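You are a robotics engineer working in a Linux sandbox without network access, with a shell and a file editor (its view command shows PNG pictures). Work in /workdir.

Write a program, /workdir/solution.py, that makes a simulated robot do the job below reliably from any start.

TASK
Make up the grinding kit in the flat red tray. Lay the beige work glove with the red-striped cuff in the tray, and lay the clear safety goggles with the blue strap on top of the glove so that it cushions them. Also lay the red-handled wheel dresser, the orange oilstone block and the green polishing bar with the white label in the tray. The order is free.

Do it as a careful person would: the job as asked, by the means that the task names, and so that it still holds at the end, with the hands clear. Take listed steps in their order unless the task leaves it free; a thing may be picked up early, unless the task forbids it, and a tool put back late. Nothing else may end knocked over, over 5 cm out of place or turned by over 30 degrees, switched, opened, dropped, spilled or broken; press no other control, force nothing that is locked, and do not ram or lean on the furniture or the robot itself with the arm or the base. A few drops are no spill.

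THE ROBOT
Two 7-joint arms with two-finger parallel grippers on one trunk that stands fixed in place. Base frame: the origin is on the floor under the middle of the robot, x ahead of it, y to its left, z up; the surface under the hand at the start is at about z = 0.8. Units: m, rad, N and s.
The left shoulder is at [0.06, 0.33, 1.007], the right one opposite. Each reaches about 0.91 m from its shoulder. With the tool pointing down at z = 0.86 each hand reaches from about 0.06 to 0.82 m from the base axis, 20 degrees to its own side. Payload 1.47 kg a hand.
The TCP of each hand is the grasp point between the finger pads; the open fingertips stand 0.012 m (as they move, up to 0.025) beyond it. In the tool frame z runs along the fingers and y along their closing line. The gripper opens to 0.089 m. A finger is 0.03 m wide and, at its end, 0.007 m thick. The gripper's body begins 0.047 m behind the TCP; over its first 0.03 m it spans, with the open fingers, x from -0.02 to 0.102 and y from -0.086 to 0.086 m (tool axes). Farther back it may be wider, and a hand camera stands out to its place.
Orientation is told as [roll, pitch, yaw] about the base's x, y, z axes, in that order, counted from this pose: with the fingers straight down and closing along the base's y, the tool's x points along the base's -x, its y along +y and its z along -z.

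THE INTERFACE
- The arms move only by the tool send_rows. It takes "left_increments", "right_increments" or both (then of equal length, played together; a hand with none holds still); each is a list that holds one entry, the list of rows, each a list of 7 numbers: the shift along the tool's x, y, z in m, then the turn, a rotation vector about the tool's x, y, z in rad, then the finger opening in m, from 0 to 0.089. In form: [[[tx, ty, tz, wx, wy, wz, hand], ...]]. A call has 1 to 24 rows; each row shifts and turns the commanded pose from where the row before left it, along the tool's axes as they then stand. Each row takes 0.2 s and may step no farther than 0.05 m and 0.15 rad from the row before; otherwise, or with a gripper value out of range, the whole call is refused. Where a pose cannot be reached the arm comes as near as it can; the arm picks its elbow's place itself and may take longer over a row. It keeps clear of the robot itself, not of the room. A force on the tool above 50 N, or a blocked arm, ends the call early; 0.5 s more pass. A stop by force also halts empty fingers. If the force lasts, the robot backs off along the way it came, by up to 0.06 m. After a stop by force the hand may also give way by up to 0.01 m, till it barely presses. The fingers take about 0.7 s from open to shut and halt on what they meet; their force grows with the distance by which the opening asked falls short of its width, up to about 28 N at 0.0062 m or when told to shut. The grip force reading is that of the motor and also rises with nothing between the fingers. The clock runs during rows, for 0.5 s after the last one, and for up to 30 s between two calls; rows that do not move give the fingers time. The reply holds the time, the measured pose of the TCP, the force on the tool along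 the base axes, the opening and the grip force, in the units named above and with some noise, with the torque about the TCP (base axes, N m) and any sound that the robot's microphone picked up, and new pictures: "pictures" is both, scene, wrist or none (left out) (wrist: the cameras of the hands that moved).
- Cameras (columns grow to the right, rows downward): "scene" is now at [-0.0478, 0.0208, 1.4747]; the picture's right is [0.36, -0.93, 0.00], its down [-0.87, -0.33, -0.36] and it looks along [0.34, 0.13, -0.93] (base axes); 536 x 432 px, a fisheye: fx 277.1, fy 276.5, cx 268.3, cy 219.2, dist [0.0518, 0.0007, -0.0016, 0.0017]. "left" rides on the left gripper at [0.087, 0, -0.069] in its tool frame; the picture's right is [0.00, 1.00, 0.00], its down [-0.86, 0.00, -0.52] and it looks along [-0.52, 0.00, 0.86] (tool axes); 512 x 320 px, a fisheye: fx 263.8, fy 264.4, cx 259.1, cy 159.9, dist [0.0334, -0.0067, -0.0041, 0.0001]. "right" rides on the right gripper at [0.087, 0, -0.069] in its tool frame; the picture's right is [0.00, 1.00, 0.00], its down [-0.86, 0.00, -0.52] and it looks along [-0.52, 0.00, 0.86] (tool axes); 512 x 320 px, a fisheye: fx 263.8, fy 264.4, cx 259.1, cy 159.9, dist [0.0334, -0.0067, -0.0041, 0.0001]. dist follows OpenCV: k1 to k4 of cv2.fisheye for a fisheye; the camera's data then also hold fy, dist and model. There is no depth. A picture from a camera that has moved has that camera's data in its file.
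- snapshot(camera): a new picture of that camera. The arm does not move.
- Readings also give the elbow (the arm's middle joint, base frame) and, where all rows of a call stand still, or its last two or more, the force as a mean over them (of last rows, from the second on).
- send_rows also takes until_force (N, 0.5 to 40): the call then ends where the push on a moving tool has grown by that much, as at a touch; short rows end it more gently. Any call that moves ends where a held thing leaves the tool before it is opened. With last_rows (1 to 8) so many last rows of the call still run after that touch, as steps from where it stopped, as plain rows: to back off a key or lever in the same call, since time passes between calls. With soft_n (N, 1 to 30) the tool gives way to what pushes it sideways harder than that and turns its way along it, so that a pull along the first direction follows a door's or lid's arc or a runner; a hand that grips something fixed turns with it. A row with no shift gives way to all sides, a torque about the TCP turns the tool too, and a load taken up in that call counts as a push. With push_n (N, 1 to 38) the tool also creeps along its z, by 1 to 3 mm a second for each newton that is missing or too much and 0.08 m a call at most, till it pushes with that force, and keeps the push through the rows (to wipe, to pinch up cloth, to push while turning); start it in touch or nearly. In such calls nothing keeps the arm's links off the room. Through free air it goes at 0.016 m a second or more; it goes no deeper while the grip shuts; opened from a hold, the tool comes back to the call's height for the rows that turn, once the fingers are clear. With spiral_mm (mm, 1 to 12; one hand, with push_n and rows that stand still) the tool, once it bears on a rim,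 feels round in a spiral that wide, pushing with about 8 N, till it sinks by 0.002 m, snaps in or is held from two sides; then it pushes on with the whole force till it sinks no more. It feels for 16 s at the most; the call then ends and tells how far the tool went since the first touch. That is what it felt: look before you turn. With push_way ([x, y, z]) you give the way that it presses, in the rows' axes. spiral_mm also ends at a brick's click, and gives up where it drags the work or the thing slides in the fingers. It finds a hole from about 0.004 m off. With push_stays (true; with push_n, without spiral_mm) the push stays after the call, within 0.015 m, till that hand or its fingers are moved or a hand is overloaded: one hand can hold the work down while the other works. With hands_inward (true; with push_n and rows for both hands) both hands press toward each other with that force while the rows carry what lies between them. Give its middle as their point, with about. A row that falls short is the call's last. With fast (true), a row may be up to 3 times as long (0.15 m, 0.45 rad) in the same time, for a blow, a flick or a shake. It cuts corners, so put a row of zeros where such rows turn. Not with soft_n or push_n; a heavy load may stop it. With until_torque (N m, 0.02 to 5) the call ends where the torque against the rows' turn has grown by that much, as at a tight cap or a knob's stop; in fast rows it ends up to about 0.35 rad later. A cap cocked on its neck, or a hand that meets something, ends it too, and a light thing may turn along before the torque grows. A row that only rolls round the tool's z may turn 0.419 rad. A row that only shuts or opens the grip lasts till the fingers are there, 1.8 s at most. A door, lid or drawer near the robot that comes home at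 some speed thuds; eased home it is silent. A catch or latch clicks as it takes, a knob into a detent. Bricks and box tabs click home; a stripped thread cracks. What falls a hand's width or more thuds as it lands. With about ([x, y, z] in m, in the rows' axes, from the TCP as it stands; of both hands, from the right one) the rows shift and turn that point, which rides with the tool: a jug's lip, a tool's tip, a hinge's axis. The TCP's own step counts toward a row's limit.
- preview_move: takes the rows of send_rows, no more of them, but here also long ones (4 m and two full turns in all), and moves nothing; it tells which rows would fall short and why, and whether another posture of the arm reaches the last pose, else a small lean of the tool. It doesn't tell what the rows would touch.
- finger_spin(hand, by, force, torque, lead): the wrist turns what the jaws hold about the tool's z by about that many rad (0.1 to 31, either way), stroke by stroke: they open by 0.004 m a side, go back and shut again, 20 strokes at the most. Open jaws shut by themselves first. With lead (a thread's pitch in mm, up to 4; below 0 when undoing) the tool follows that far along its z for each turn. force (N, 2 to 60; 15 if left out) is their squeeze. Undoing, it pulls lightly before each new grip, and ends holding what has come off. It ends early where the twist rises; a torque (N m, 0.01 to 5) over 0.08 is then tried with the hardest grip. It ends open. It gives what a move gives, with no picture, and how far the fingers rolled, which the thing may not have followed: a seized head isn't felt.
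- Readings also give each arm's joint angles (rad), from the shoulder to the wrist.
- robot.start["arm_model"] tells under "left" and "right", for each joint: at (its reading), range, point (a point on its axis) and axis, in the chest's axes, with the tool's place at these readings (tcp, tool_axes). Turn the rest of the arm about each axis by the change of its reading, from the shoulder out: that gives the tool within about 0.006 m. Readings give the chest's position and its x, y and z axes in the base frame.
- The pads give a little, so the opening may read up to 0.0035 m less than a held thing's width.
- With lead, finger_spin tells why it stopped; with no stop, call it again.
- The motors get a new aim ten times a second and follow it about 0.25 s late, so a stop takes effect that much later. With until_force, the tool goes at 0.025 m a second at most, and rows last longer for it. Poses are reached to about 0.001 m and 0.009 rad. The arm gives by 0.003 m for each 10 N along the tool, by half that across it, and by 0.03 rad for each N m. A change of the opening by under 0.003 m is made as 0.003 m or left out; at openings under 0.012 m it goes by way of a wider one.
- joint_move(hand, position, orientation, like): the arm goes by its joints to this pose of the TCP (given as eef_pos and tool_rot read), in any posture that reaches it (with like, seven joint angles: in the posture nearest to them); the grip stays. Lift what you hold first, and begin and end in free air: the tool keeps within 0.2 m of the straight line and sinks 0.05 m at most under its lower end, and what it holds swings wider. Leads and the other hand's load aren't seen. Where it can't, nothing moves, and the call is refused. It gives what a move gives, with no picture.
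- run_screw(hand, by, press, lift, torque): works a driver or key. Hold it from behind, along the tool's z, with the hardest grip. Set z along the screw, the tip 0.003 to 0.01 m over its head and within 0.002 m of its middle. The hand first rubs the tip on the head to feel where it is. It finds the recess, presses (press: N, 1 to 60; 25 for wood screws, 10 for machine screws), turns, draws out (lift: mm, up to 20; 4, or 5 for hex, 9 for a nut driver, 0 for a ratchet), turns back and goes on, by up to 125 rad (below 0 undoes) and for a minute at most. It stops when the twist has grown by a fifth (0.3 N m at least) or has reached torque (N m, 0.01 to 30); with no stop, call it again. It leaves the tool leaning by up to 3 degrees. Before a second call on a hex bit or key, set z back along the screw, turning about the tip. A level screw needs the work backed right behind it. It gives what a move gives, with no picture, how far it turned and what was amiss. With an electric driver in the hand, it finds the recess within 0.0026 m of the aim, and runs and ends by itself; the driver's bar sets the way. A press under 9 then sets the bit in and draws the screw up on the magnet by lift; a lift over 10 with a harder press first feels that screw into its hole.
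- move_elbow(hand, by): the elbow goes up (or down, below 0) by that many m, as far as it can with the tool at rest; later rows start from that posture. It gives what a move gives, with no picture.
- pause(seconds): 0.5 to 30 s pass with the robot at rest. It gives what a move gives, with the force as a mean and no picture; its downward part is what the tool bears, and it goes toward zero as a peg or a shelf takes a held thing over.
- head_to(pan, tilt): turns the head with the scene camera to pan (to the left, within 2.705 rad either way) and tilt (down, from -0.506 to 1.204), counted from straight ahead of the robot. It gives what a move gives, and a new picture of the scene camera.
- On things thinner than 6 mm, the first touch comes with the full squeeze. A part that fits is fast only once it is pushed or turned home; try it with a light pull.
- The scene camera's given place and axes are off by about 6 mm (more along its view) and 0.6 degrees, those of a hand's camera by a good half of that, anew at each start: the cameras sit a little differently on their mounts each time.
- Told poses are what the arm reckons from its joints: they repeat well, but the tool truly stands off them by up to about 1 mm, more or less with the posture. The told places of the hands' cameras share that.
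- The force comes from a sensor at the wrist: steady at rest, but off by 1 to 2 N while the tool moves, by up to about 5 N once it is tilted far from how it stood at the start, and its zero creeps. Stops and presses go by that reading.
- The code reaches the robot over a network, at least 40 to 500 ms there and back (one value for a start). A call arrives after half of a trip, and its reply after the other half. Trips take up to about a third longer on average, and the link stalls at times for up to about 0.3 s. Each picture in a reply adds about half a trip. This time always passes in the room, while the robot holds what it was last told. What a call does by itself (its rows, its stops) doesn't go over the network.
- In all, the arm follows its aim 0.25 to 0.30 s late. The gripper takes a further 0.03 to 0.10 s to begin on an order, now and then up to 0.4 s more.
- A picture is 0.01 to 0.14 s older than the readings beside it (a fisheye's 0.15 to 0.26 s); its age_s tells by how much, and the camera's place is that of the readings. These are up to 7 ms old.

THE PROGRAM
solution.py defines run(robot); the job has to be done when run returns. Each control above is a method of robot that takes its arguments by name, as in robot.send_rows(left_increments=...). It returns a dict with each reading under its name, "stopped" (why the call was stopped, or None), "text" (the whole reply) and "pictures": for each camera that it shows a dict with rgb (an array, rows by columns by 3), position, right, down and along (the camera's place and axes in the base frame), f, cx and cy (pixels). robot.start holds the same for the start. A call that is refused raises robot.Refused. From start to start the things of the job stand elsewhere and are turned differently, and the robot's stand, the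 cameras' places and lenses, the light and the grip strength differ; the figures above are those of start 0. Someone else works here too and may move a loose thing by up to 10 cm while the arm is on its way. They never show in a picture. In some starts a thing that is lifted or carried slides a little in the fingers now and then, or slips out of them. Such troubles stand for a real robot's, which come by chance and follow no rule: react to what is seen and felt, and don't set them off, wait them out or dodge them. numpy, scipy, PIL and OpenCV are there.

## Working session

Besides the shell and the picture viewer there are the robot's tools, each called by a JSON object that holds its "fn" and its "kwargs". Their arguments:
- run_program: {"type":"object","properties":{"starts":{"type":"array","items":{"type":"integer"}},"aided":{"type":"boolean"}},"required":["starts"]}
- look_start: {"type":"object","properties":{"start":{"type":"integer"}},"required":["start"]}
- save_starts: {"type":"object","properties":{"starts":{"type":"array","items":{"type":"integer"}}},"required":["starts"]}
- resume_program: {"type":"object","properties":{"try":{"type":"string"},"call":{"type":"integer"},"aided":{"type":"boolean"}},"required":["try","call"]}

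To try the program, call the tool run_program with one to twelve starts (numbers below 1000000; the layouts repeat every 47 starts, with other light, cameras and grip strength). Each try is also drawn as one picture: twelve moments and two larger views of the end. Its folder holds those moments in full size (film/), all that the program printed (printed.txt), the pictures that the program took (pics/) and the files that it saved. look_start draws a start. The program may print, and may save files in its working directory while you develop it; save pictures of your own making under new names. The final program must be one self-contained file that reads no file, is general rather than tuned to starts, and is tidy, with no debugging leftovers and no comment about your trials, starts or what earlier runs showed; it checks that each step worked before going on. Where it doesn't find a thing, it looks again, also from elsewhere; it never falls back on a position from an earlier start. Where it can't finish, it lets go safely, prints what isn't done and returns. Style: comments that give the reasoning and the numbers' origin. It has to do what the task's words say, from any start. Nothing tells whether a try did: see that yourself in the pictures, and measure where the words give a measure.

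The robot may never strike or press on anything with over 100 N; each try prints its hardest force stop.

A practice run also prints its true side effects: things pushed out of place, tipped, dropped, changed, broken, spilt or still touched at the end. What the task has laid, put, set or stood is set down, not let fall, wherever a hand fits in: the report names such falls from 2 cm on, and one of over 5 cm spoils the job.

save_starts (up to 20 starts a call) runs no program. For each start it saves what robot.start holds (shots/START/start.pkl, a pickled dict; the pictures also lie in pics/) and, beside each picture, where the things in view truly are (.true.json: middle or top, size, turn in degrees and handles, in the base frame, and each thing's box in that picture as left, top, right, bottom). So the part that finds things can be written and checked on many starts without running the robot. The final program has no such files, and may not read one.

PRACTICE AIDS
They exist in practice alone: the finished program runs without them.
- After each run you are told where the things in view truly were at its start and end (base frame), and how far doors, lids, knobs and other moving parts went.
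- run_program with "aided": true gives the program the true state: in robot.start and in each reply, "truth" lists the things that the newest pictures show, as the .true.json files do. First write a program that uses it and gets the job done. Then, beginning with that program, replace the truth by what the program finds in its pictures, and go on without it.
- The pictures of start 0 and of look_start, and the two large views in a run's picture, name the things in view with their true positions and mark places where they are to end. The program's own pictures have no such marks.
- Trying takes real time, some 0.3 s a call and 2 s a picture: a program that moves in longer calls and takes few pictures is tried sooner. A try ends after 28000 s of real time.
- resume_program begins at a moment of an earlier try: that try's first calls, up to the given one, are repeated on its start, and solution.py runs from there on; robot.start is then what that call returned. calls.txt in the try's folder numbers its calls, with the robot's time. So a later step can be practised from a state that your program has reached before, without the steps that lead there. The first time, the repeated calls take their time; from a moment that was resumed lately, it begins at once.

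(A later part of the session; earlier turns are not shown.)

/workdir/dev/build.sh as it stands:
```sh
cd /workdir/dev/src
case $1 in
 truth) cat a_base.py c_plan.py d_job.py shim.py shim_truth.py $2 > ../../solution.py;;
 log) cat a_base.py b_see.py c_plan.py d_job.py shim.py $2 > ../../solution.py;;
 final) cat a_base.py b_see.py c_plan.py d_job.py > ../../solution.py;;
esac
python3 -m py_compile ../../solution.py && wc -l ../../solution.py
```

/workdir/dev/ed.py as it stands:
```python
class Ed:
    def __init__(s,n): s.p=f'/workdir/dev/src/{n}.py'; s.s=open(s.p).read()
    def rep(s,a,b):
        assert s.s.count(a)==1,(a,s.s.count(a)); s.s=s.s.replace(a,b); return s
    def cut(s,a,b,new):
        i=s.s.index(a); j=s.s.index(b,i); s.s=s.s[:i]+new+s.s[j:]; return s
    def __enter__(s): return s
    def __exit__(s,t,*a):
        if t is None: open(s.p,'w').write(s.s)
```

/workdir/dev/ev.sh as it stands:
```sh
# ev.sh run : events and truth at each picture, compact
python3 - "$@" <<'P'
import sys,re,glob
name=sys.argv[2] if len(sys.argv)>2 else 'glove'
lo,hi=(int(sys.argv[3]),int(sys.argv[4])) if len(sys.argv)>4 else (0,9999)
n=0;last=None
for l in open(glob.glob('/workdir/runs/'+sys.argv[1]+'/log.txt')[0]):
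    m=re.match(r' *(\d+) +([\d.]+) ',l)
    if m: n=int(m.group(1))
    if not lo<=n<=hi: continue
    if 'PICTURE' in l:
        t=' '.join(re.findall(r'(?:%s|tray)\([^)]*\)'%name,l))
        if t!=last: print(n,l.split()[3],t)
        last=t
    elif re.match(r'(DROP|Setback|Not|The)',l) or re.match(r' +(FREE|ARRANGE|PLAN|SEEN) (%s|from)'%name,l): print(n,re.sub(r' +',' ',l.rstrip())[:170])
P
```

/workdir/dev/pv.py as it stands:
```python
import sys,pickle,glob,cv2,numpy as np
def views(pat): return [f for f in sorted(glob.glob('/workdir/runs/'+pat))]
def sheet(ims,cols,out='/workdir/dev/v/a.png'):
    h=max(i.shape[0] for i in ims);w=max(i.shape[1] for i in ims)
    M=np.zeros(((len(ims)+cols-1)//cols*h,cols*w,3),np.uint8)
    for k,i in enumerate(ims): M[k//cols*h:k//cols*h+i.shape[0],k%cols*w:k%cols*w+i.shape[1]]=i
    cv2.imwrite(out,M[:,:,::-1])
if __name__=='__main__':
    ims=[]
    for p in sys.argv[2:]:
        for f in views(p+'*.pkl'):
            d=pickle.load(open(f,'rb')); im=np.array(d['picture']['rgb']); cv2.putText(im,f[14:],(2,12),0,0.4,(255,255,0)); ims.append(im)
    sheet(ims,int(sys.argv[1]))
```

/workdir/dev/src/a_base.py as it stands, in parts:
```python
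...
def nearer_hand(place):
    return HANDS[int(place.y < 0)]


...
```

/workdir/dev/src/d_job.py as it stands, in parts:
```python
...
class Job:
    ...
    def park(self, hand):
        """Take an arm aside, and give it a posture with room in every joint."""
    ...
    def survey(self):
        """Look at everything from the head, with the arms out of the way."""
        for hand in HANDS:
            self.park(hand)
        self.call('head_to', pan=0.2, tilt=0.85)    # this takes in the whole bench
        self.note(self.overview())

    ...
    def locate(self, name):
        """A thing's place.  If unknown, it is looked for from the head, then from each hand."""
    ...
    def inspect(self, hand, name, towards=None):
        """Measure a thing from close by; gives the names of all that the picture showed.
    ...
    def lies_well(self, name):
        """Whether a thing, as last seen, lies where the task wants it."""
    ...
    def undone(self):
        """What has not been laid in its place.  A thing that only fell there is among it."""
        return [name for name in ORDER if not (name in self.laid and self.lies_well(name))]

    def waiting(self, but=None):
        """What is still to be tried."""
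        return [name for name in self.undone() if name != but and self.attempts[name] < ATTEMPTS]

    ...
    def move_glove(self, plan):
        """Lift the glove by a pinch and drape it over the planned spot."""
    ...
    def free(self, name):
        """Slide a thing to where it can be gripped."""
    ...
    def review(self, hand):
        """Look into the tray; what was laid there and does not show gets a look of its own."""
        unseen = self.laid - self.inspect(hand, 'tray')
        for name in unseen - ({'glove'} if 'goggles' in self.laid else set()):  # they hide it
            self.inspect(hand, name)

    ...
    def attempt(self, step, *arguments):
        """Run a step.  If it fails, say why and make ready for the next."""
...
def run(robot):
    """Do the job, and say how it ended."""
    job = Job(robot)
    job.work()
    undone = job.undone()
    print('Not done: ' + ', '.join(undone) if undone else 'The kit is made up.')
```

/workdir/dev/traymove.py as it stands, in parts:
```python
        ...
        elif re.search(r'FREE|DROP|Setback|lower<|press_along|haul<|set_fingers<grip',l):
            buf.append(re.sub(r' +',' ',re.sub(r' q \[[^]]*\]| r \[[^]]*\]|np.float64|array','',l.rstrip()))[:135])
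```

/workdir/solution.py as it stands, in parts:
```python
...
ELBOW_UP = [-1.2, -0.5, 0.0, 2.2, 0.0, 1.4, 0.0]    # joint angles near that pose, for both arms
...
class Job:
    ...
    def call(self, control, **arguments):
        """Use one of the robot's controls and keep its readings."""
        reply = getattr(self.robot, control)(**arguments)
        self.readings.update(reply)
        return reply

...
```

{"fn": "run_program", "kwargs": {"starts": [162,166,168,169,175,177,179,183], "aided": true}}

```text
start 162: the program ran to its end; ended at 387 s after 191 calls; force stops 0; side effects: none; picture: runs/067_start162/film.png
truly, at the start (base frame, m): work gloves middle [0.601, 0.232, 0.813], turned 7.0 degrees; tray top [0.674, -0.079, 0.802], turned -2.0 degrees; safety goggles middle [0.752, 0.494, 0.837], turned 3.0 degrees; wheel dresser middle [0.502, -0.357, 0.812], turned -156.0 degrees; oilstone middle [0.817, -0.416, 0.81], turned -30.0 degrees; polishing bar middle [0.91, 0.253, 0.815], turned -40.0 degrees; red tray middle [0.674, -0.079, 0.812], turned -2.0 degrees
truly, at the end (base frame, m): work gloves middle [0.718, -0.039, 0.816], turned 177.0 degrees; tray top [0.674, -0.079, 0.802], turned -2.0 degrees; safety goggles middle [0.725, -0.037, 0.866], turned -91.0 degrees; wheel dresser middle [0.623, -0.168, 0.815], turned 178.0 degrees; oilstone middle [0.792, -0.172, 0.813], turned -1.0 degrees; polishing bar middle [0.531, -0.059, 0.818], turned -93.0 degrees
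The kit is made up.

start 166: the program ran to its end; ended at 392 s after 181 calls; force stops 0; side effects: none; picture: runs/067_start166/film.png
truly, at the start (base frame, m): work gloves middle [0.493, 0.443, 0.813], turned 96.0 degrees; tray top [0.757, 0.039, 0.802], turned -104.0 degrees; safety goggles middle [0.793, 0.575, 0.837], turned -95.0 degrees; wheel dresser middle [0.562, -0.334, 0.812], turned 175.0 degrees; oilstone middle [0.79, -0.307, 0.81], turned 114.0 degrees; polishing bar middle [0.845, 0.403, 0.815], turned -57.0 degrees; red tray middle [0.757, 0.039, 0.812], turned -104.0 degrees
truly, at the end (base frame, m): work gloves middle [0.81, 0.075, 0.816], turned 75.0 degrees; tray top [0.757, 0.039, 0.802], turned -104.0 degrees; safety goggles middle [0.822, 0.071, 0.866], turned 170.0 degrees; wheel dresser middle [0.648, -0.022, 0.815], turned -104.0 degrees; oilstone middle [0.752, -0.101, 0.813], turned 165.0 degrees; polishing bar middle [0.69, 0.132, 0.818], turned -106.0 degrees
The kit is made up.

start 168: the program ran to its end; ended at 542 s after 258 calls; force stops 0; side effects: none; picture: runs/067_start168/film.png
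truly, at the start (base frame, m): work gloves middle [0.459, 0.388, 0.813], turned 28.0 degrees; tray top [0.636, 0.009, 0.802], turned -92.0 degrees; safety goggles middle [0.743, 0.521, 0.837], turned 175.0 degrees; wheel dresser middle [0.362, -0.222, 0.812], turned -42.0 degrees; oilstone middle [0.755, -0.322, 0.81], turned 12.0 degrees; polishing bar middle [0.714, 0.352, 0.815], turned 20.0 degrees; red tray middle [0.636, 0.009, 0.812], turned -92.0 degrees
truly, at the end (base frame, m): work gloves middle [0.678, -0.04, 0.816], turned 86.0 degrees; tray top [0.636, 0.008, 0.802], turned -92.0 degrees; safety goggles middle [0.681, -0.051, 0.866], turned 178.0 degrees; wheel dresser middle [0.544, -0.088, 0.815], turned -92.0 degrees; oilstone middle [0.552, 0.106, 0.813], turned 88.0 degrees; polishing bar middle [0.688, 0.15, 0.818], turned -3.0 degrees
Setback: the glove slipped out of the fingers
Setback: the glove slipped out of the fingers
The kit is made up.

start 169: the program ran to its end; ended at 490 s after 220 calls; force stops 0; side effects: none; picture: runs/067_start169/film.png
truly, at the start (base frame, m): work gloves middle [0.467, 0.437, 0.813], turned 177.0 degrees; tray top [0.709, -0.1, 0.802], turned -88.0 degrees; safety goggles middle [0.77, 0.36, 0.837], turned 116.0 degrees; wheel dresser middle [0.444, -0.151, 0.812], turned -66.0 degrees; oilstone middle [0.798, -0.404, 0.81], turned 4.0 degrees; polishing bar middle [0.738, 0.172, 0.815], turned -153.0 degrees; red tray middle [0.709, -0.1, 0.812], turned -88.0 degrees
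truly, at the end (base frame, m): work gloves middle [0.749, -0.054, 0.816], turned 90.0 degrees; tray top [0.711, -0.109, 0.802], turned -88.0 degrees; safety goggles middle [0.774, -0.052, 0.866], turned 175.0 degrees; wheel dresser middle [0.623, -0.21, 0.815], turned -89.0 degrees; oilstone middle [0.741, -0.254, 0.813], turned 1.0 degrees; polishing bar middle [0.615, 0.01, 0.818], turned -88.0 degrees
Setback: the stone slipped out of the fingers
The kit is made up.

start 175: the program ran to its end; ended at 498 s after 220 calls; force stops 0; side effects: none; picture: runs/067_start175/film.png
truly, at the start (base frame, m): work gloves middle [0.308, 0.165, 0.813], turned -121.0 degrees; tray top [0.397, -0.176, 0.802], turned -2.0 degrees; safety goggles middle [0.655, 0.566, 0.837], turned 177.0 degrees; wheel dresser middle [0.46, -0.58, 0.812], turned -172.0 degrees; oilstone middle [0.614, -0.452, 0.81], turned -10.0 degrees; polishing bar middle [0.522, 0.191, 0.815], turned 160.0 degrees; red tray middle [0.397, -0.176, 0.812], turned -2.0 degrees
truly, at the end (base frame, m): work gloves middle [0.356, -0.122, 0.816], turned -3.0 degrees; tray top [0.397, -0.176, 0.802], turned -2.0 degrees; safety goggles middle [0.348, -0.136, 0.866], turned 107.0 degrees; wheel dresser middle [0.362, -0.255, 0.815], turned 178.0 degrees; oilstone middle [0.516, -0.269, 0.813], turned -2.0 degrees; polishing bar middle [0.543, -0.118, 0.818], turned 88.0 degrees; spindle oil aerosol can middle [0.5, 0.636, 0.92], turned 60.0 degrees
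The kit is made up.

start 177: the program ran to its end; ended at 468 s after 221 calls; force stops 0; side effects: none; picture: runs/067_start177/film.png
truly, at the start (base frame, m): work gloves middle [0.513, 0.274, 0.813], turned -92.0 degrees; tray top [0.667, -0.134, 0.802], turned 170.0 degrees; safety goggles middle [0.715, 0.325, 0.837], turned -63.0 degrees; wheel dresser middle [0.726, -0.442, 0.812], turned 92.0 degrees; oilstone middle [0.636, -0.442, 0.81], turned -53.0 degrees; polishing bar middle [0.916, 0.32, 0.815], turned -83.0 degrees; red tray middle [0.667, -0.134, 0.812], turned 170.0 degrees
truly, at the end (base frame, m): work gloves middle [0.718, -0.105, 0.816], turned 169.0 degrees; tray top [0.667, -0.134, 0.802], turned 170.0 degrees; safety goggles middle [0.722, -0.101, 0.866], turned -116.0 degrees; wheel dresser middle [0.699, -0.23, 0.815], turned 170.0 degrees; oilstone middle [0.536, -0.204, 0.813], turned -10.0 degrees; polishing bar middle [0.532, -0.065, 0.818], turned -99.0 degrees
The kit is made up.

start 179: the program ran to its end; ended at 1421 s after 731 calls; force stops 0; side effects: none; picture: runs/067_start179/film.png
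truly, at the start (base frame, m): work gloves middle [0.433, 0.259, 0.813], turned 21.0 degrees; tray top [0.642, -0.2, 0.802], turned -88.0 degrees; safety goggles middle [0.715, 0.442, 0.837], turned -173.0 degrees; wheel dresser middle [0.349, -0.432, 0.812], turned 24.0 degrees; oilstone middle [0.751, -0.492, 0.81], turned 157.0 degrees; polishing bar middle [0.708, 0.208, 0.815], turned -126.0 degrees; red tray middle [0.642, -0.2, 0.812], turned -88.0 degrees
truly, at the end (base frame, m): work gloves middle [0.6, -0.158, 0.816], turned 82.0 degrees; tray top [0.644, -0.211, 0.802], turned -88.0 degrees; safety goggles middle [0.589, -0.161, 0.866], turned 171.0 degrees; wheel dresser middle [0.606, -0.37, 0.815], turned 2.0 degrees; oilstone middle [0.727, -0.329, 0.813], turned 92.0 degrees; polishing bar middle [0.732, -0.198, 0.818], turned 92.0 degrees
Setback: the bar slipped out of the fingers
Setback: the right hand did not get where it was sent (None)
Not done: bar

start 183: the program ran to its end; ended at 403 s after 182 calls; force stops 0; side effects: none; picture: runs/067_start183/film.png
truly, at the start (base frame, m): work gloves middle [0.53, 0.314, 0.813], turned -1.0 degrees; tray top [0.622, -0.116, 0.802], turned 176.0 degrees; safety goggles middle [0.708, 0.538, 0.837], turned 40.0 degrees; wheel dresser middle [0.501, -0.432, 0.812], turned -33.0 degrees; oilstone middle [0.722, -0.478, 0.81], turned 170.0 degrees; polishing bar middle [0.812, 0.336, 0.815], turned 12.0 degrees; red tray middle [0.622, -0.116, 0.812], turned 176.0 degrees
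truly, at the end (base frame, m): work gloves middle [0.667, -0.076, 0.816], turned 174.0 degrees; tray top [0.622, -0.116, 0.802], turned 176.0 degrees; safety goggles middle [0.676, -0.071, 0.866], turned -94.0 degrees; wheel dresser middle [0.559, -0.201, 0.815], turned -4.0 degrees; oilstone middle [0.736, -0.217, 0.813], turned 175.0 degrees; polishing bar middle [0.481, -0.088, 0.818], turned -94.0 degrees
The kit is made up.
```

```bash
cd /workdir && bash dev/ev.sh 067_start179 bar 50 330 | sed -E 's/ tray\([^)]*\)//; s/np.float64//; s/array//g' | grep -v "SEEN\|PLAN bar NONE" | cut -c1-150 | head -30
```

```text
57 left bar(0.708 0.208 -126 z0.800-0.830 t0)
57  ARRANGE from [0.048 0.037] -10 None (3.2s)
57  PLAN bar [0.711 0.204 0.921 0.8 ] right cost 2.7 open 0.065 pick [0.6 0. 0. ] hold [0.6 0. 0. ] at [-0.012 0. 0.033] spot [ 0.024 -0.09 0. ] targe
62  PLAN bar [0.706 0.208 0.94 0.8 ] right cost 2.6 open 0.065 pick [0.6 0. 0. ] hold [0.6 0. 0. ] at [-0.012 0. 0.033] spot [ 0.024 -0.09 0. ] target
77 right bar(0.731 -0.174 -89 z0.803-0.833 t0)
128 DROP goggles [0.64 0.062 0.914] ([0.662, 0.007, 0.85], -177.0, 12, [0.796, 0.904])
128 Setback: .
160 DROP goggles [ 0.61 -0.097 0.911] ([0.603, -0.152, 0.866], 176.0, 1, [0.828, 0.905])
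160 Setback: .
169 right bar(0.733 -0.185 -89 z0.803-0.833 t0)
196  PLAN bar [ 0.731 -0.185 1.59 0.802] right cost 10.5 open 0.075 pick [ 0.45 -0.34 -0.4 ] hold [ 0.45 -0.17 0. ] at [-0.01 -0.004 0.037] spot [ 0.0
212 right bar(0.734 -0.199 90 z0.803-0.833 t0)
220  PLAN bar [ 0.735 -0.201 -1.569 0.802] right cost 4.3 open 0.053 pick [0.6 0. 3.14] hold [0.6 0. 3.14] at [ 0.012 -0. 0.033] spot [ 0.012 -0.09 3.
223  PLAN bar [ 0.734 -0.199 -1.573 0.802] right cost 5.0 open 0.053 pick [0.6 0. 3.14] hold [0.6 0. 3.14] at [ 0.012 -0. 0.033] spot [ 0.012 -0.09 3.
236 right bar(0.733 -0.197 92 z0.803-0.833 t0)
244  PLAN bar [ 0.734 -0.198 -1.539 0.802] right cost 4.6 open 0.053 pick [0.6 0. 3.14] hold [0.6 0. 3.14] at [ 0.012 -0. 0.033] spot [ 0.012 -0.09 3.
247  PLAN bar [ 0.732 -0.197 -1.546 0.802] right cost 5.2 open 0.053 pick [0.45 0. 3.14] hold [0.45 0. 3.14] at [ 0.008 -0. 0.033] spot [ 0.012 -0.09 
260 right bar(0.733 -0.199 92 z0.803-0.833 t0)
268  PLAN bar [ 0.734 -0.2 -1.533 0.802] right cost 4.2 open 0.053 pick [0.6 0. 3.14] hold [0.6 0. 3.14] at [ 0.012 -0. 0.033] spot [ 0.012 -0.09 3.14
271  PLAN bar [ 0.733 -0.2 -1.545 0.802] right cost 5.0 open 0.053 pick [0.6 0. 3.14] hold [0.6 0. 3.14] at [ 0.012 -0. 0.033] spot [ 0.012 -0.09 3.14
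284 right bar(0.733 -0.198 91 z0.803-0.833 t0)
292  PLAN bar [ 0.734 -0.2 -1.545 0.802] right cost 4.5 open 0.053 pick [0.6 0. 3.14] hold [0.6 0. 3.14] at [ 0.012 -0. 0.033] spot [ 0.012 -0.09 3.14
295  PLAN bar [ 0.732 -0.199 -1.551 0.802] right cost 5.0 open 0.053 pick [0.45 0. 3.14] hold [0.45 0. 3.14] at [ 0.008 -0. 0.033] spot [ 0.012 -0.09 
308 right bar(0.732 -0.198 92 z0.803-0.833 t0)
316  PLAN bar [ 0.733 -0.2 -1.536 0.802] right cost 4.6 open 0.053 pick [0.6 0. 3.14] hold [0.6 0. 3.14] at [ 0.012 -0. 0.033] spot [ 0.012 -0.09 3.14
319  PLAN bar [ 0.732 -0.199 -1.545 0.802] right cost 5.2 open 0.053 pick [0.45 0. 3.14] hold [0.45 0. 3.14] at [ 0.008 -0. 0.033] spot [ 0.012 -0.09 
```

```bash
cd /workdir && L=runs/067_start179/log.txt; a=$(grep -n "^185 " $L | head -1 | cut -d: -f1); b=$(grep -n "^244 " $L | head -1| cut -d: -f1); sed -n "${a},${b}p" $L | grep "PICTURE\|SEEN\|Setback" | sed -E 's/ (glove|tray|goggles|stone|dresser|can)\([^)]*\)//g' | cut -c1-120; python3 dev/pv.py 2 $(ls runs/067_start179/view_* | awk -F_ '$3>=186 && $3<=196' | tail -2 | sed 's/runs.//;s/.pkl//') 067_start179/view_236 067_start179/view_24[01]
```

```text
185  383.1 PICTURE right view<inspect<review bar(0.733 -0.185 -89 z0.803-0.833 t0)
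189  389.5 PICTURE scene overview<survey<attempt bar(0.733 -0.185 -89 z0.803-0.833 t0)
      SEEN bar 0.693 -0.139 167 z0.802 shown 1.00 match 0.76 doubt 17 moved 142
193  399.2 PICTURE right view<inspect<put bar(0.733 -0.185 -89 z0.803-0.833 t0)
      SEEN bar 0.734 -0.183 89 z0.802 shown 1.00 match 0.87 doubt 7 moved 142
196  405.3 PICTURE right view<inspect<approach bar(0.733 -0.185 -89 z0.803-0.833 t0)
199  412.2 PICTURE right approach<put<attempt bar(0.733 -0.185 -89 z0.803-0.833 t0)
212  437.2 PICTURE right view<inspect<review bar(0.734 -0.199 90 z0.803-0.833 t0)
      SEEN goggles 0.590 -0.164 170 z0.828 shown 1.00 match 0.98 doubt 6 moved 17
216  443.5 PICTURE scene overview<survey<attempt bar(0.734 -0.199 90 z0.803-0.833 t0)
      SEEN bar 0.695 -0.118 -28 z0.802 shown 1.00 match 0.72 doubt 16 moved 156
220  452.4 PICTURE right view<inspect<put bar(0.734 -0.199 90 z0.803-0.833 t0)
      SEEN bar 0.735 -0.201 -90 z0.802 shown 1.00 match 0.91 doubt 7 moved 156
223  458.5 PICTURE right view<inspect<approach bar(0.734 -0.199 90 z0.803-0.833 t0)
      SEEN goggles 0.589 -0.160 174 z0.828 shown 0.35 match 0.97 doubt 4 moved 8
226  465.0 PICTURE right approach<put<attempt bar(0.734 -0.199 90 z0.803-0.833 t0)
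236  480.8 PICTURE right view<inspect<review bar(0.733 -0.197 92 z0.803-0.833 t0)
      SEEN stone 0.725 -0.335 92 z0.802 shown 1.00 match 1.02 doubt 8 moved 8
240  487.5 PICTURE scene overview<survey<attempt bar(0.733 -0.197 92 z0.803-0.833 t0)
      SEEN bar 0.693 -0.116 -25 z0.802 shown 1.00 match 0.69 doubt 16 moved 158
244  498.1 PICTURE right view<inspect<put bar(0.733 -0.197 92 z0.803-0.833 t0)
```

View /workdir/dev/v/a.png

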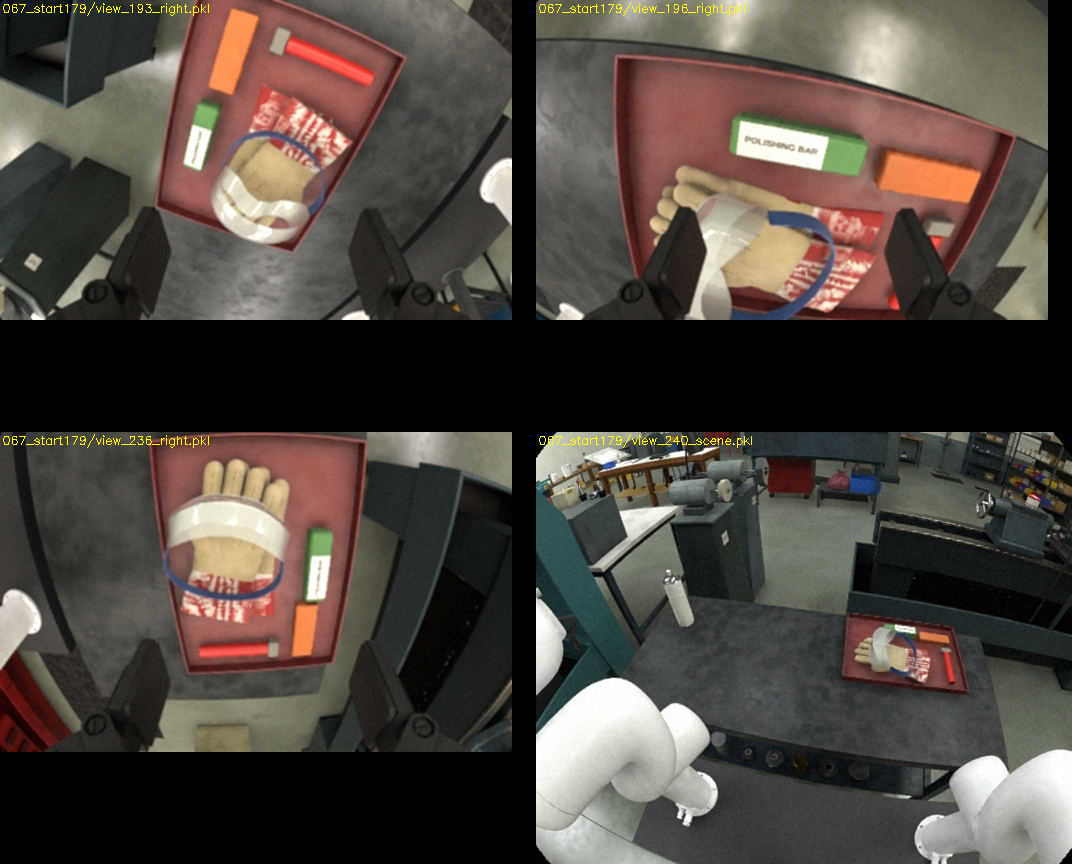

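```bash
cd /workdir/dev && python3 - <<'P'
from ed import Ed
with Ed('d_job') as e:
    e.rep('''    def put(self, name):
''','''    def check(self):
        """A last look, with the arms parked.

        From the head the goggles may hide a tool, or pass for the bar's label: if a laid
        thing seems out of place from there, a look from close by decides.
        """
        self.current = None
        self.survey()
        if self.laid.intersection(self.undone()):
            hand = nearer_hand(self.locate('tray'))
            self.review(hand)
            self.park(hand)

    def put(self, name):
''')
    e.rep("""            self.inspect(nearer_hand(self.locate('tray')), 'tray')
""","""            self.inspect(nearer_hand(self.locate('tray')), 'tray')
        if name not in self.undone():   # it only seemed out of place
            return
""")
    e.rep("""        if plan is None:
            return self.free(name)
        if name == 'glove':
            self.move_glove(plan)""","""        if plan is None:
            self.free(name)
            return
        if name == 'glove':
            self.move_glove(plan)""")
    e.rep('''        """Do what is not done yet, till a last look with the arms parked finds nothing to do."""''',
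          '''        """Do what is not done yet, till a last check finds nothing to do."""''')
    e.cut("        surveyed = False\n","\n\ndef run(robot):","""        checked = False
        while True:
            due = [name for name in self.waiting() if name != 'goggles' or self.lies_well('glove')]
            if due:
                self.attempt(self.put, due[0])
            elif checked:
                return
            else:
                self.attempt(self.check)
            checked = not due
""")
P
cd /workdir && tail -62 dev/src/d_job.py | head -8 >/dev/null; grep -B4 "did not get where" runs/067_start179/log.txt | cut -c1-190; python3 - <<'P'
import glob,re
n=k=0
for f in sorted(glob.glob('runs/0[456]*/log.txt')):
    t=open(f).read()
    if 'PLAN goggles' not in t: continue
    i=t.rfind('PICTURE scene overview<survey<attempt'); n+=1
    m=[l.strip() for l in t[i:].split('\n')[1:] if 'SEEN' in l and ' can ' not in l and int(l.split()[-1])>45]
    if m: k+=1; print(f[5:-8],m[0][:90])
print(k,n)
P
```

```text
722 1412.6 r reach<travel<view            n24  p [0.2963, -0.4515, 1.136] r [1.02, -0.53, -1.79] F [0.2, 0.2, -0.3] w 0.0889 q [-3.1, -1.9, -0.2, 2.9, 1.6, 2.7, 3.1] 
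      TEXT right hand out of reach, approached as far as the arm can: row 6 (row 6: joint 1, 7 at its end (1 is at the shoulder); short by 0.007 m and 0.105 rad)
723 1413.4 r reach<travel<view            n23  p [0.2953, -0.451, 1.136] r [1.02, -0.52, -1.79] F [-0.2, 0.7, -0.5] w 0.0889 q [-3.1, -1.9, -0.2, 2.9, 1.5, 2.7, 3.1] 
      TEXT right hand out of reach, approached as far as the arm can: row 1 (row 1: joint 1, 7 at its end (1 is at the shoulder); short by 0.005 m and 0.105 rad)
Setback: the right hand did not get where it was sent (None)
040_start98 SEEN stone 0.652 -0.161 83 z0.802 shown 1.00 match 0.67 doubt 16 moved 49
041_start24 SEEN bar 0.676 0.082 91 z0.802 shown 1.00 match 0.97 doubt 15 moved 46
064_start168 SEEN goggles 0.660 0.492 179 z0.800 shown 0.81 match 0.93 doubt 4 moved 95
3 123
```

```bash
cd /workdir && awk '($1>=712 && $1<=727) || /Setback: the (bar|right)|ROUTE/' runs/067_start179/log.txt | sed -E 's/ (glove|tray|goggles|stone|dresser|can)\([^)]*\)//g; s/ F \[[^]]*\]//' | cut -c1-175 | tail -20
```

```text
    ROUTE cost 2113644.2 [ 0.735 -0.199  0.917] -> [ 0.729 -0.189  0.912]
Setback: the bar slipped out of the fingers
712 1390.1 r reach<travel<view            n12  p [0.6092, -0.1175, 1.118] r [0.1, 0.02, -1.54] w 0.0889 q [-0.4, 0.6, 1.3, 1.1, -0.7, 1.7, -0.9] 
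714 1391.2 PICTURE right view<inspect<review bar(0.732 -0.198 92 z0.803-0.833 t0)
715 1398.0 r reach<travel<park            n24  p [0.1904, -0.6005, 1.121] r [0.0, -0.0, 2.05] w 0.0889 q [-2.8, 1.1, 2.4, 2.0, -0.7, 2.0, 0.8] 
716 1399.0 r reach<travel<park            n2   p [0.1719, -0.6206, 1.1215] r [0.0, 0.0, 1.93] w 0.0889 q [-2.7, 1.1, 2.4, 2.0, -0.7, 2.0, 0.9] 
717 1401.6 r park<survey<attempt          n0   p [0.105, -0.4945, 1.1451] r [2.27, -1.02, 0.52] w 0.0889 q [-1.9, 0.2, 1.2, 2.2, -0.5, 2.8, 0.2] STOP stopped (right hand): the
720 1403.8 PICTURE scene overview<survey<attempt bar(0.732 -0.198 92 z0.803-0.833 t0)
    ROUTE cost 31120819.3 [ 0.104 -0.495  1.144] -> [ 0.589 -0.3    1.117]
721 1410.8 r reach<travel<view            n24  p [0.2663, -0.4592, 1.1375] r [1.19, -0.62, -1.31] w 0.0889 q [-2.3, -1.3, 0.1, 2.8, 1.3, 2.3, 2.3] 
722 1412.6 r reach<travel<view            n24  p [0.2963, -0.4515, 1.136] r [1.02, -0.53, -1.79] w 0.0889 q [-3.1, -1.9, -0.2, 2.9, 1.6, 2.7, 3.1] 
723 1413.4 r reach<travel<view            n23  p [0.2953, -0.451, 1.136] r [1.02, -0.52, -1.79] w 0.0889 q [-3.1, -1.9, -0.2, 2.9, 1.5, 2.7, 3.1] 
Setback: the right hand did not get where it was sent (None)
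724 1414.2 r reach<rise<let_go            n1   p [0.2953, -0.451, 1.1361] r [1.02, -0.52, -1.79] w 0.0889 q [-3.1, -1.9, -0.2, 2.9, 1.5, 2.7, 3.1] 
725 1418.6 r park<let_go<attempt          n0   p [0.1703, -0.6205, 1.1199] r [0.0, 0.0, 1.93] w 0.0889 q [-1.2, -0.5, -0.0, 2.1, -0.0, 1.6, 0.0] 
```

```bash
cd /workdir && grep "^717 " runs/067_start179/log.txt | cut -c120-400; echo; grep -h " park<.* n0 .*STOP" runs/0[456]*/log.txt | wc -l;  grep -h " park<.* n0 " runs/0[456]*/log.txt | wc -l; grep " park<.* n0 .*STOP" runs/0[456]*/log.txt | cut -c1-300 | head -5; python3 - <<'P'
import glob,re,numpy as np
# joint moves that began from a far-off posture, and how near the end posture is to the wanted one
far=0
for f in glob.glob('/workdir/runs/0[456]*/log.txt'):
    last={}
    for l in open(f):
        m=re.match(r' *\d+ +[\d.]+ ([lr]) (\S+) +n(\d+).* q (\[[^]]*\])',l)
        if m:
            q=np.array(eval(m.group(4)))
            if m.group(3)=='0' and m.group(2).startswith('park') and m.group(1) in last and abs(q-last[m.group(1)]).max()>2.3 and abs(last[m.group(1)][2])>2: far+=1
            last[m.group(1)]=q
print(far)
P
```

```text
0889 q [-1.9, 0.2, 1.2, 2.2, -0.5, 2.8, 0.2] STOP stopped (right hand): the arm was blocked (arm near the robot's body); the commanded pose is now the measured 

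1
1432
runs/067_start179/log.txt:717 1401.6 r park<survey<attempt          n0   p [0.105, -0.4945, 1.1451] r [2.27, -1.02, 0.52] F [0.5, 1.0, -1.0] w 0.0889 q [-1.9, 0.2, 1.2, 2.2, -0.5, 2.8, 0.2] STOP stopped (right hand): the arm was blocked (arm near the robot's body); the commanded pose is now the meas
79
```

```bash
cd /workdir/dev && python3 - <<'P'
from ed import Ed
with Ed('d_job') as e:
    e.rep("""        # A joint move may sink on its way: from low down, or if refused, rows go there first.
""","""        # A joint move may sink on its way: from low down, or if it failed, rows go there first.
""")
    e.rep("""                self.call('joint_move', hand=hand, position=goal[0].tolist(),
                          orientation=turn.tolist(), like=ELBOW_UP)
                break
""","""                if not self.call('joint_move', hand=hand, position=goal[0].tolist(),
                                 orientation=turn.tolist(), like=ELBOW_UP)['stopped']:
                    break
""")
P
cd /workdir && bash dev/build.sh final && awk 'length>100' solution.py | wc -l && cp -r dev/src dev/src_t4 && python3 -m pyflakes solution.py 2>&1 | head -3; grep -n -i "start [0-9]\|trial\|practice\|debug\|truth\|open(" solution.py; sed -n '/def check/,$p' solution.py
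```

```text
1748 ../../solution.py
0
python3.13: No module named pyflakes
    def check(self):
        """A last look, with the arms parked.

        From the head the goggles may hide a tool, or pass for the bar's label: if a laid
        thing seems out of place from there, a look from close by decides.
        """
        self.current = None
        self.survey()
        if self.laid.intersection(self.undone()):
            hand = nearer_hand(self.locate('tray'))
            self.review(hand)
            self.park(hand)

    def put(self, name):
        """One attempt at one thing, ending with a look at how it lies."""
        self.current = name
        self.attempts[name] += 1
        if self.attempts[name] > 1:     # the mishap may have shifted the light tray
            self.inspect(nearer_hand(self.locate('tray')), 'tray')
        if name not in self.undone():   # it only seemed out of place
            return
        plan = None if name in self.fumbled else self.approach(name)
        if plan is None:
            self.free(name)
            return
        if name == 'glove':
            self.move_glove(plan)
        else:
            self.move_thing(name, plan)
        self.laid.add(name)
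        self.review(plan.hand)
        if name == 'glove':
            self.arrange_glove()

    def let_go(self):
        """After a setback: set down whatever a hand still holds, and park the arms afresh."""
        for hand in set(HANDS) - self.parked:
            if self.opening[hand] == 0 and self.width(hand) > 0.008:
                # With the TCP 27 mm up, shut fingertips are just clear of the tray's floor.
                self.lower(hand, at_height(self.pose(hand), BENCH + 0.027))
            if self.opening[hand] == 0:
                self.set_fingers(hand, min(WIDEST, self.width(hand) + 2 * EASE))
            # Straight up first: the fingers may be astride the goggles, which stand up to
            # 135 mm high on the rim, and the tips reach 25 mm below the TCP.
            with contextlib.suppress(Setback):
                self.rise(hand, max(BENCH + 0.16 - self.pose(hand)[0][2], 0))
            self.park(hand)

    def attempt(self, step, *arguments):
        """Run a step.  If it fails, say why and make ready for the next."""
        try:
            step(*arguments)
        except (Setback, self.robot.Refused) as setback:
            print(f'Setback: {setback}')
            if self.current and isinstance(setback, DeadEnd):
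                self.attempts[self.current] += 5    # so four dead ends use up a thing's attempts
            self.let_go()

    def work(self):
        """Do what is not done yet, till a last check finds nothing to do."""
        self.attempt(self.survey)
        for hand in ('right', 'left'):
            self.attempt(self.calibrate, hand)
        if 'tray' not in self.places:
            return
        self.area = spanned(self.places)
        checked = False
        while True:
            due = [name for name in self.waiting() if name != 'goggles' or self.lies_well('glove')]
            if due:
                self.attempt(self.put, due[0])
            elif checked:
                return
            else:
                self.attempt(self.check)
            checked = not due


def run(robot):
    """Do the job, and say how it ended."""
    job = Job(robot)
    job.work()
    undone = job.undone()
    print('Not done: ' + ', '.join(undone) if undone else 'The kit is made up.')
```

{"fn": "run_program", "kwargs": {"starts": [44,45,46,130,131,132,133,134,135,136,137,226]}}

```text
start 44: the program ran to its end; ended at 395 s after 183 calls; force stops 0; side effects: none; picture: runs/068_start44/film.png
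truly, at the start (base frame, m): work gloves middle [0.482, 0.316, 0.813], turned -98.0 degrees; tray top [0.667, -0.1, 0.802], turned -88.0 degrees; safety goggles middle [0.74, 0.441, 0.837], turned 107.0 degrees; wheel dresser middle [0.438, -0.155, 0.812], turned -79.0 degrees; oilstone middle [0.888, -0.405, 0.81], turned -14.0 degrees; polishing bar middle [0.724, 0.179, 0.815], turned -20.0 degrees; red tray middle [0.667, -0.1, 0.812], turned -88.0 degrees; spindle oil aerosol can middle [0.667, 0.72, 0.92], turned 60.0 degrees
truly, at the end (base frame, m): work gloves middle [0.707, -0.044, 0.816], turned 91.0 degrees; tray top [0.667, -0.1, 0.802], turned -88.0 degrees; safety goggles middle [0.72, -0.052, 0.866], turned -174.0 degrees; wheel dresser middle [0.713, -0.242, 0.815], turned -178.0 degrees; oilstone middle [0.581, -0.224, 0.813], turned -88.0 degrees; polishing bar middle [0.574, -0.082, 0.818], turned -88.0 degrees
Setback: the bar slipped out of the fingers
Setback: the goggles slipped out of the fingers
The kit is made up.

start 45: the program ran to its end; ended at 349 s after 156 calls; force stops 0; side effects: none; picture: runs/068_start45/film.png
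truly, at the start (base frame, m): work gloves middle [0.646, 0.188, 0.813], turned 30.0 degrees; tray top [0.615, -0.118, 0.802], turned -1.0 degrees; safety goggles middle [0.671, 0.501, 0.837], turned 100.0 degrees; wheel dresser middle [0.524, -0.347, 0.812], turned -144.0 degrees; oilstone middle [0.899, -0.318, 0.81], turned -75.0 degrees; polishing bar middle [0.907, 0.213, 0.815], turned 102.0 degrees; red tray middle [0.615, -0.118, 0.812], turned -1.0 degrees
truly, at the end (base frame, m): work gloves middle [0.558, -0.073, 0.816], turned 177.0 degrees; tray top [0.615, -0.118, 0.802], turned -1.0 degrees; safety goggles middle [0.563, -0.07, 0.866], turned 91.0 degrees; wheel dresser middle [0.55, -0.208, 0.815], turned 179.0 degrees; oilstone middle [0.709, -0.211, 0.813], turned -1.0 degrees; polishing bar middle [0.755, -0.064, 0.818], turned 78.0 degrees
The kit is made up.

start 46: the program ran to its end; ended at 295 s after 135 calls; force stops 0; side effects: none; picture: runs/068_start46/film.png
truly, at the start (base frame, m): work gloves middle [0.452, 0.286, 0.813], turned 170.0 degrees; tray top [0.675, -0.046, 0.802], turned -6.0 degrees; safety goggles middle [0.759, 0.594, 0.837], turned 41.0 degrees; wheel dresser middle [0.631, -0.372, 0.812], turned -14.0 degrees; oilstone middle [0.788, -0.336, 0.81], turned -172.0 degrees; polishing bar middle [0.777, 0.283, 0.815], turned 132.0 degrees; red tray middle [0.675, -0.046, 0.812], turned -6.0 degrees
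truly, at the end (base frame, m): work gloves middle [0.72, -0.012, 0.816], turned 172.0 degrees; tray top [0.675, -0.046, 0.802], turned -6.0 degrees; safety goggles middle [0.728, -0.013, 0.866], turned -97.0 degrees; wheel dresser middle [0.61, -0.129, 0.815], turned -6.0 degrees; oilstone middle [0.772, -0.148, 0.813], turned 173.0 degrees; polishing bar middle [0.536, 0.013, 0.818], turned 84.0 degrees
The kit is made up.

start 130: the program ran to its end; ended at 386 s after 168 calls; force stops 0; side effects: none; picture: runs/068_start130/film.png
truly, at the start (base frame, m): work gloves middle [0.513, 0.274, 0.813], turned -92.0 degrees; tray top [0.667, -0.134, 0.802], turned 170.0 degrees; safety goggles middle [0.715, 0.325, 0.837], turned -63.0 degrees; wheel dresser middle [0.726, -0.442, 0.812], turned 92.0 degrees; oilstone middle [0.636, -0.442, 0.81], turned -53.0 degrees; polishing bar middle [0.916, 0.32, 0.815], turned -83.0 degrees; red tray middle [0.667, -0.134, 0.812], turned 170.0 degrees
truly, at the end (base frame, m): work gloves middle [0.717, -0.108, 0.816], turned 168.0 degrees; tray top [0.667, -0.134, 0.802], turned 170.0 degrees; safety goggles middle [0.726, -0.104, 0.866], turned -90.0 degrees; wheel dresser middle [0.699, -0.231, 0.815], turned 170.0 degrees; oilstone middle [0.536, -0.205, 0.813], turned -9.0 degrees; polishing bar middle [0.535, -0.056, 0.818], turned -99.0 degrees
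The kit is made up.

start 131: the program ran to its end; ended at 305 s after 141 calls; force stops 0; side effects: none; picture: runs/068_start131/film.png
truly, at the start (base frame, m): work gloves middle [0.418, 0.303, 0.813], turned 90.0 degrees; tray top [0.704, -0.066, 0.802], turned -90.0 degrees; safety goggles middle [0.803, 0.463, 0.837], turned 172.0 degrees; wheel dresser middle [0.464, -0.21, 0.812], turned 144.0 degrees; oilstone middle [0.776, -0.368, 0.81], turned 179.0 degrees; polishing bar middle [0.714, 0.298, 0.815], turned 20.0 degrees; spindle oil aerosol can middle [0.559, 0.77, 0.92], turned 60.0 degrees; red tray middle [0.704, -0.066, 0.812], turned -90.0 degrees
truly, at the end (base frame, m): work gloves middle [0.747, -0.008, 0.816], turned 90.0 degrees; tray top [0.704, -0.066, 0.802], turned -90.0 degrees; safety goggles middle [0.757, -0.013, 0.866], turned -177.0 degrees; wheel dresser middle [0.62, -0.163, 0.815], turned 90.0 degrees; oilstone middle [0.749, -0.211, 0.813], turned -180.0 degrees; polishing bar middle [0.613, 0.055, 0.818], turned 91.0 degrees
The kit is made up.

start 132: the program ran to its end; ended at 318 s after 141 calls; force stops 0; side effects: none; picture: runs/068_start132/film.png
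truly, at the start (base frame, m): work gloves middle [0.433, 0.259, 0.813], turned 21.0 degrees; tray top [0.642, -0.2, 0.802], turned -88.0 degrees; safety goggles middle [0.715, 0.442, 0.837], turned -173.0 degrees; wheel dresser middle [0.349, -0.432, 0.812], turned 24.0 degrees; oilstone middle [0.751, -0.492, 0.81], turned 157.0 degrees; polishing bar middle [0.708, 0.208, 0.815], turned -126.0 degrees; red tray middle [0.642, -0.2, 0.812], turned -88.0 degrees
truly, at the end (base frame, m): work gloves middle [0.684, -0.142, 0.816], turned 90.0 degrees; tray top [0.642, -0.2, 0.802], turned -88.0 degrees; safety goggles middle [0.694, -0.154, 0.866], turned 169.0 degrees; wheel dresser middle [0.553, -0.237, 0.815], turned 92.0 degrees; oilstone middle [0.653, -0.343, 0.813], turned -178.0 degrees; polishing bar middle [0.558, -0.083, 0.818], turned -88.0 degrees
The kit is made up.

start 133: the program ran to its end; ended at 318 s after 137 calls; force stops 0; side effects: none; picture: runs/068_start133/film.png
truly, at the start (base frame, m): work gloves middle [0.459, 0.313, 0.813], turned 3.0 degrees; tray top [0.696, -0.007, 0.802], turned 95.0 degrees; safety goggles middle [0.554, 0.576, 0.837], turned 136.0 degrees; wheel dresser middle [0.425, -0.167, 0.812], turned -13.0 degrees; oilstone middle [0.607, -0.353, 0.81], turned -9.0 degrees; polishing bar middle [0.807, 0.288, 0.815], turned -49.0 degrees; red tray middle [0.696, -0.007, 0.812], turned 95.0 degrees; spindle oil aerosol can middle [0.635, 0.77, 0.92], turned 60.0 degrees
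truly, at the end (base frame, m): work gloves middle [0.736, 0.052, 0.816], turned 93.0 degrees; tray top [0.696, -0.007, 0.802], turned 95.0 degrees; safety goggles middle [0.746, 0.046, 0.866], turned -173.0 degrees; wheel dresser middle [0.614, -0.113, 0.815], turned -85.0 degrees; oilstone middle [0.735, -0.145, 0.813], turned 5.0 degrees; polishing bar middle [0.605, 0.11, 0.818], turned -85.0 degrees
The kit is made up.

start 134: the program ran to its end; ended at 299 s after 141 calls; force stops 0; side effects: none; picture: runs/068_start134/film.png
truly, at the start (base frame, m): work gloves middle [0.506, 0.341, 0.813], turned 84.0 degrees; tray top [0.644, -0.1, 0.802], turned -88.0 degrees; safety goggles middle [0.718, 0.438, 0.837], turned 110.0 degrees; wheel dresser middle [0.555, -0.398, 0.812], turned -148.0 degrees; oilstone middle [0.756, -0.407, 0.81], turned 155.0 degrees; polishing bar middle [0.796, 0.251, 0.815], turned -115.0 degrees; red tray middle [0.644, -0.1, 0.812], turned -88.0 degrees
truly, at the end (base frame, m): work gloves middle [0.686, -0.047, 0.816], turned 89.0 degrees; tray top [0.644, -0.1, 0.802], turned -88.0 degrees; safety goggles middle [0.698, -0.055, 0.866], turned -175.0 degrees; wheel dresser middle [0.556, -0.142, 0.815], turned -88.0 degrees; oilstone middle [0.655, -0.247, 0.813], turned -178.0 degrees; polishing bar middle [0.558, 0.017, 0.818], turned -88.0 degrees
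The kit is made up.

start 135: the program ran to its end; ended at 376 s after 160 calls; force stops 0; side effects: none; picture: runs/068_start135/film.png
truly, at the start (base frame, m): work gloves middle [0.54, 0.287, 0.813], turned 11.0 degrees; tray top [0.654, -0.05, 0.802], turned -88.0 degrees; safety goggles middle [0.686, 0.538, 0.837], turned 153.0 degrees; wheel dresser middle [0.67, -0.33, 0.812], turned 157.0 degrees; oilstone middle [0.898, -0.209, 0.81], turned -68.0 degrees; polishing bar middle [0.848, 0.305, 0.815], turned 56.0 degrees; red tray middle [0.654, -0.05, 0.812], turned -88.0 degrees; spindle oil aerosol can middle [0.654, 0.77, 0.92], turned 60.0 degrees
truly, at the end (base frame, m): work gloves middle [0.696, 0.006, 0.816], turned 89.0 degrees; tray top [0.654, -0.05, 0.802], turned -88.0 degrees; safety goggles middle [0.706, -0.002, 0.866], turned -177.0 degrees; wheel dresser middle [0.683, -0.193, 0.815], turned -178.0 degrees; oilstone middle [0.568, -0.165, 0.813], turned -92.0 degrees; polishing bar middle [0.569, 0.068, 0.818], turned 93.0 degrees
The kit is made up.

start 136: the program ran to its end; ended at 468 s after 226 calls; force stops 0; side effects: none; picture: runs/068_start136/film.png
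truly, at the start (base frame, m): work gloves middle [0.53, 0.314, 0.813], turned -1.0 degrees; tray top [0.622, -0.116, 0.802], turned 176.0 degrees; safety goggles middle [0.708, 0.538, 0.837], turned 40.0 degrees; wheel dresser middle [0.501, -0.432, 0.812], turned -33.0 degrees; oilstone middle [0.722, -0.478, 0.81], turned 170.0 degrees; polishing bar middle [0.812, 0.336, 0.815], turned 12.0 degrees; red tray middle [0.622, -0.116, 0.812], turned 176.0 degrees
truly, at the end (base frame, m): work gloves middle [0.664, -0.077, 0.816], turned 174.0 degrees; tray top [0.622, -0.116, 0.802], turned 176.0 degrees; safety goggles middle [0.673, -0.081, 0.866], turned -96.0 degrees; wheel dresser middle [0.702, -0.213, 0.815], turned -4.0 degrees; oilstone middle [0.543, -0.203, 0.813], turned 176.0 degrees; polishing bar middle [0.479, -0.08, 0.818], turned -94.0 degrees
Setback: the stone slipped out of the fingers
Setback: the stone slipped out of the fingers
Setback: the goggles slipped out of the fingers
Setback: the goggles slipped out of the fingers
The kit is made up.

start 137: the program ran to its end; ended at 397 s after 166 calls; force stops 0; side effects: none; picture: runs/068_start137/film.png
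truly, at the start (base frame, m): work gloves middle [0.461, 0.376, 0.813], turned -164.0 degrees; tray top [0.742, -0.1, 0.802], turned -88.0 degrees; safety goggles middle [0.778, 0.538, 0.837], turned 113.0 degrees; wheel dresser middle [0.459, -0.203, 0.812], turned 144.0 degrees; oilstone middle [0.847, -0.407, 0.81], turned 122.0 degrees; polishing bar middle [0.827, 0.304, 0.815], turned -178.0 degrees
truly, at the end (base frame, m): work gloves middle [0.78, -0.042, 0.816], turned 91.0 degrees; tray top [0.742, -0.1, 0.802], turned -88.0 degrees; safety goggles middle [0.79, -0.059, 0.866], turned 167.0 degrees; wheel dresser middle [0.652, -0.203, 0.815], turned 92.0 degrees; oilstone middle [0.772, -0.241, 0.813], turned -178.0 degrees; polishing bar middle [0.648, -0.031, 0.818], turned 92.0 degrees
The kit is made up.

start 226: the program ran to its end; ended at 301 s after 142 calls; force stops 0; side effects: none; picture: runs/068_start226/film.png
truly, at the start (base frame, m): work gloves middle [0.433, 0.259, 0.813], turned 21.0 degrees; tray top [0.642, -0.2, 0.802], turned -88.0 degrees; safety goggles middle [0.715, 0.442, 0.837], turned -173.0 degrees; wheel dresser middle [0.349, -0.432, 0.812], turned 24.0 degrees; oilstone middle [0.751, -0.492, 0.81], turned 157.0 degrees; polishing bar middle [0.708, 0.208, 0.815], turned -126.0 degrees; red tray middle [0.642, -0.2, 0.812], turned -88.0 degrees; spindle oil aerosol can middle [0.642, 0.62, 0.92], turned 60.0 degrees
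truly, at the end (base frame, m): work gloves middle [0.685, -0.143, 0.816], turned 90.0 degrees; tray top [0.642, -0.2, 0.802], turned -88.0 degrees; safety goggles middle [0.693, -0.156, 0.866], turned 171.0 degrees; wheel dresser middle [0.552, -0.247, 0.815], turned 92.0 degrees; oilstone middle [0.658, -0.342, 0.813], turned -178.0 degrees; polishing bar middle [0.555, -0.085, 0.818], turned -88.0 degrees
The kit is made up.
```

```bash
cd /workdir; ls runs | tail -14; ls runs/068_start44; ls runs/068_start44/pics | tail -8; wc -l solution.py; md5sum solution.py
```

```text
067_start179
067_start183
068_start130
068_start131
068_start132
068_start133
068_start134
068_start135
068_start136
068_start137
068_start226
068_start44
068_start45
068_start46
calls.txt
film
film.png
pics
printed.txt
solution.py
203_left.json
203_left.png
216_left.json
216_left.png
218_scene.json
218_scene.png
220_scene.json
220_scene.png
1748 solution.py
4500e5475c0a907e348e28411ded586b  solution.py
```

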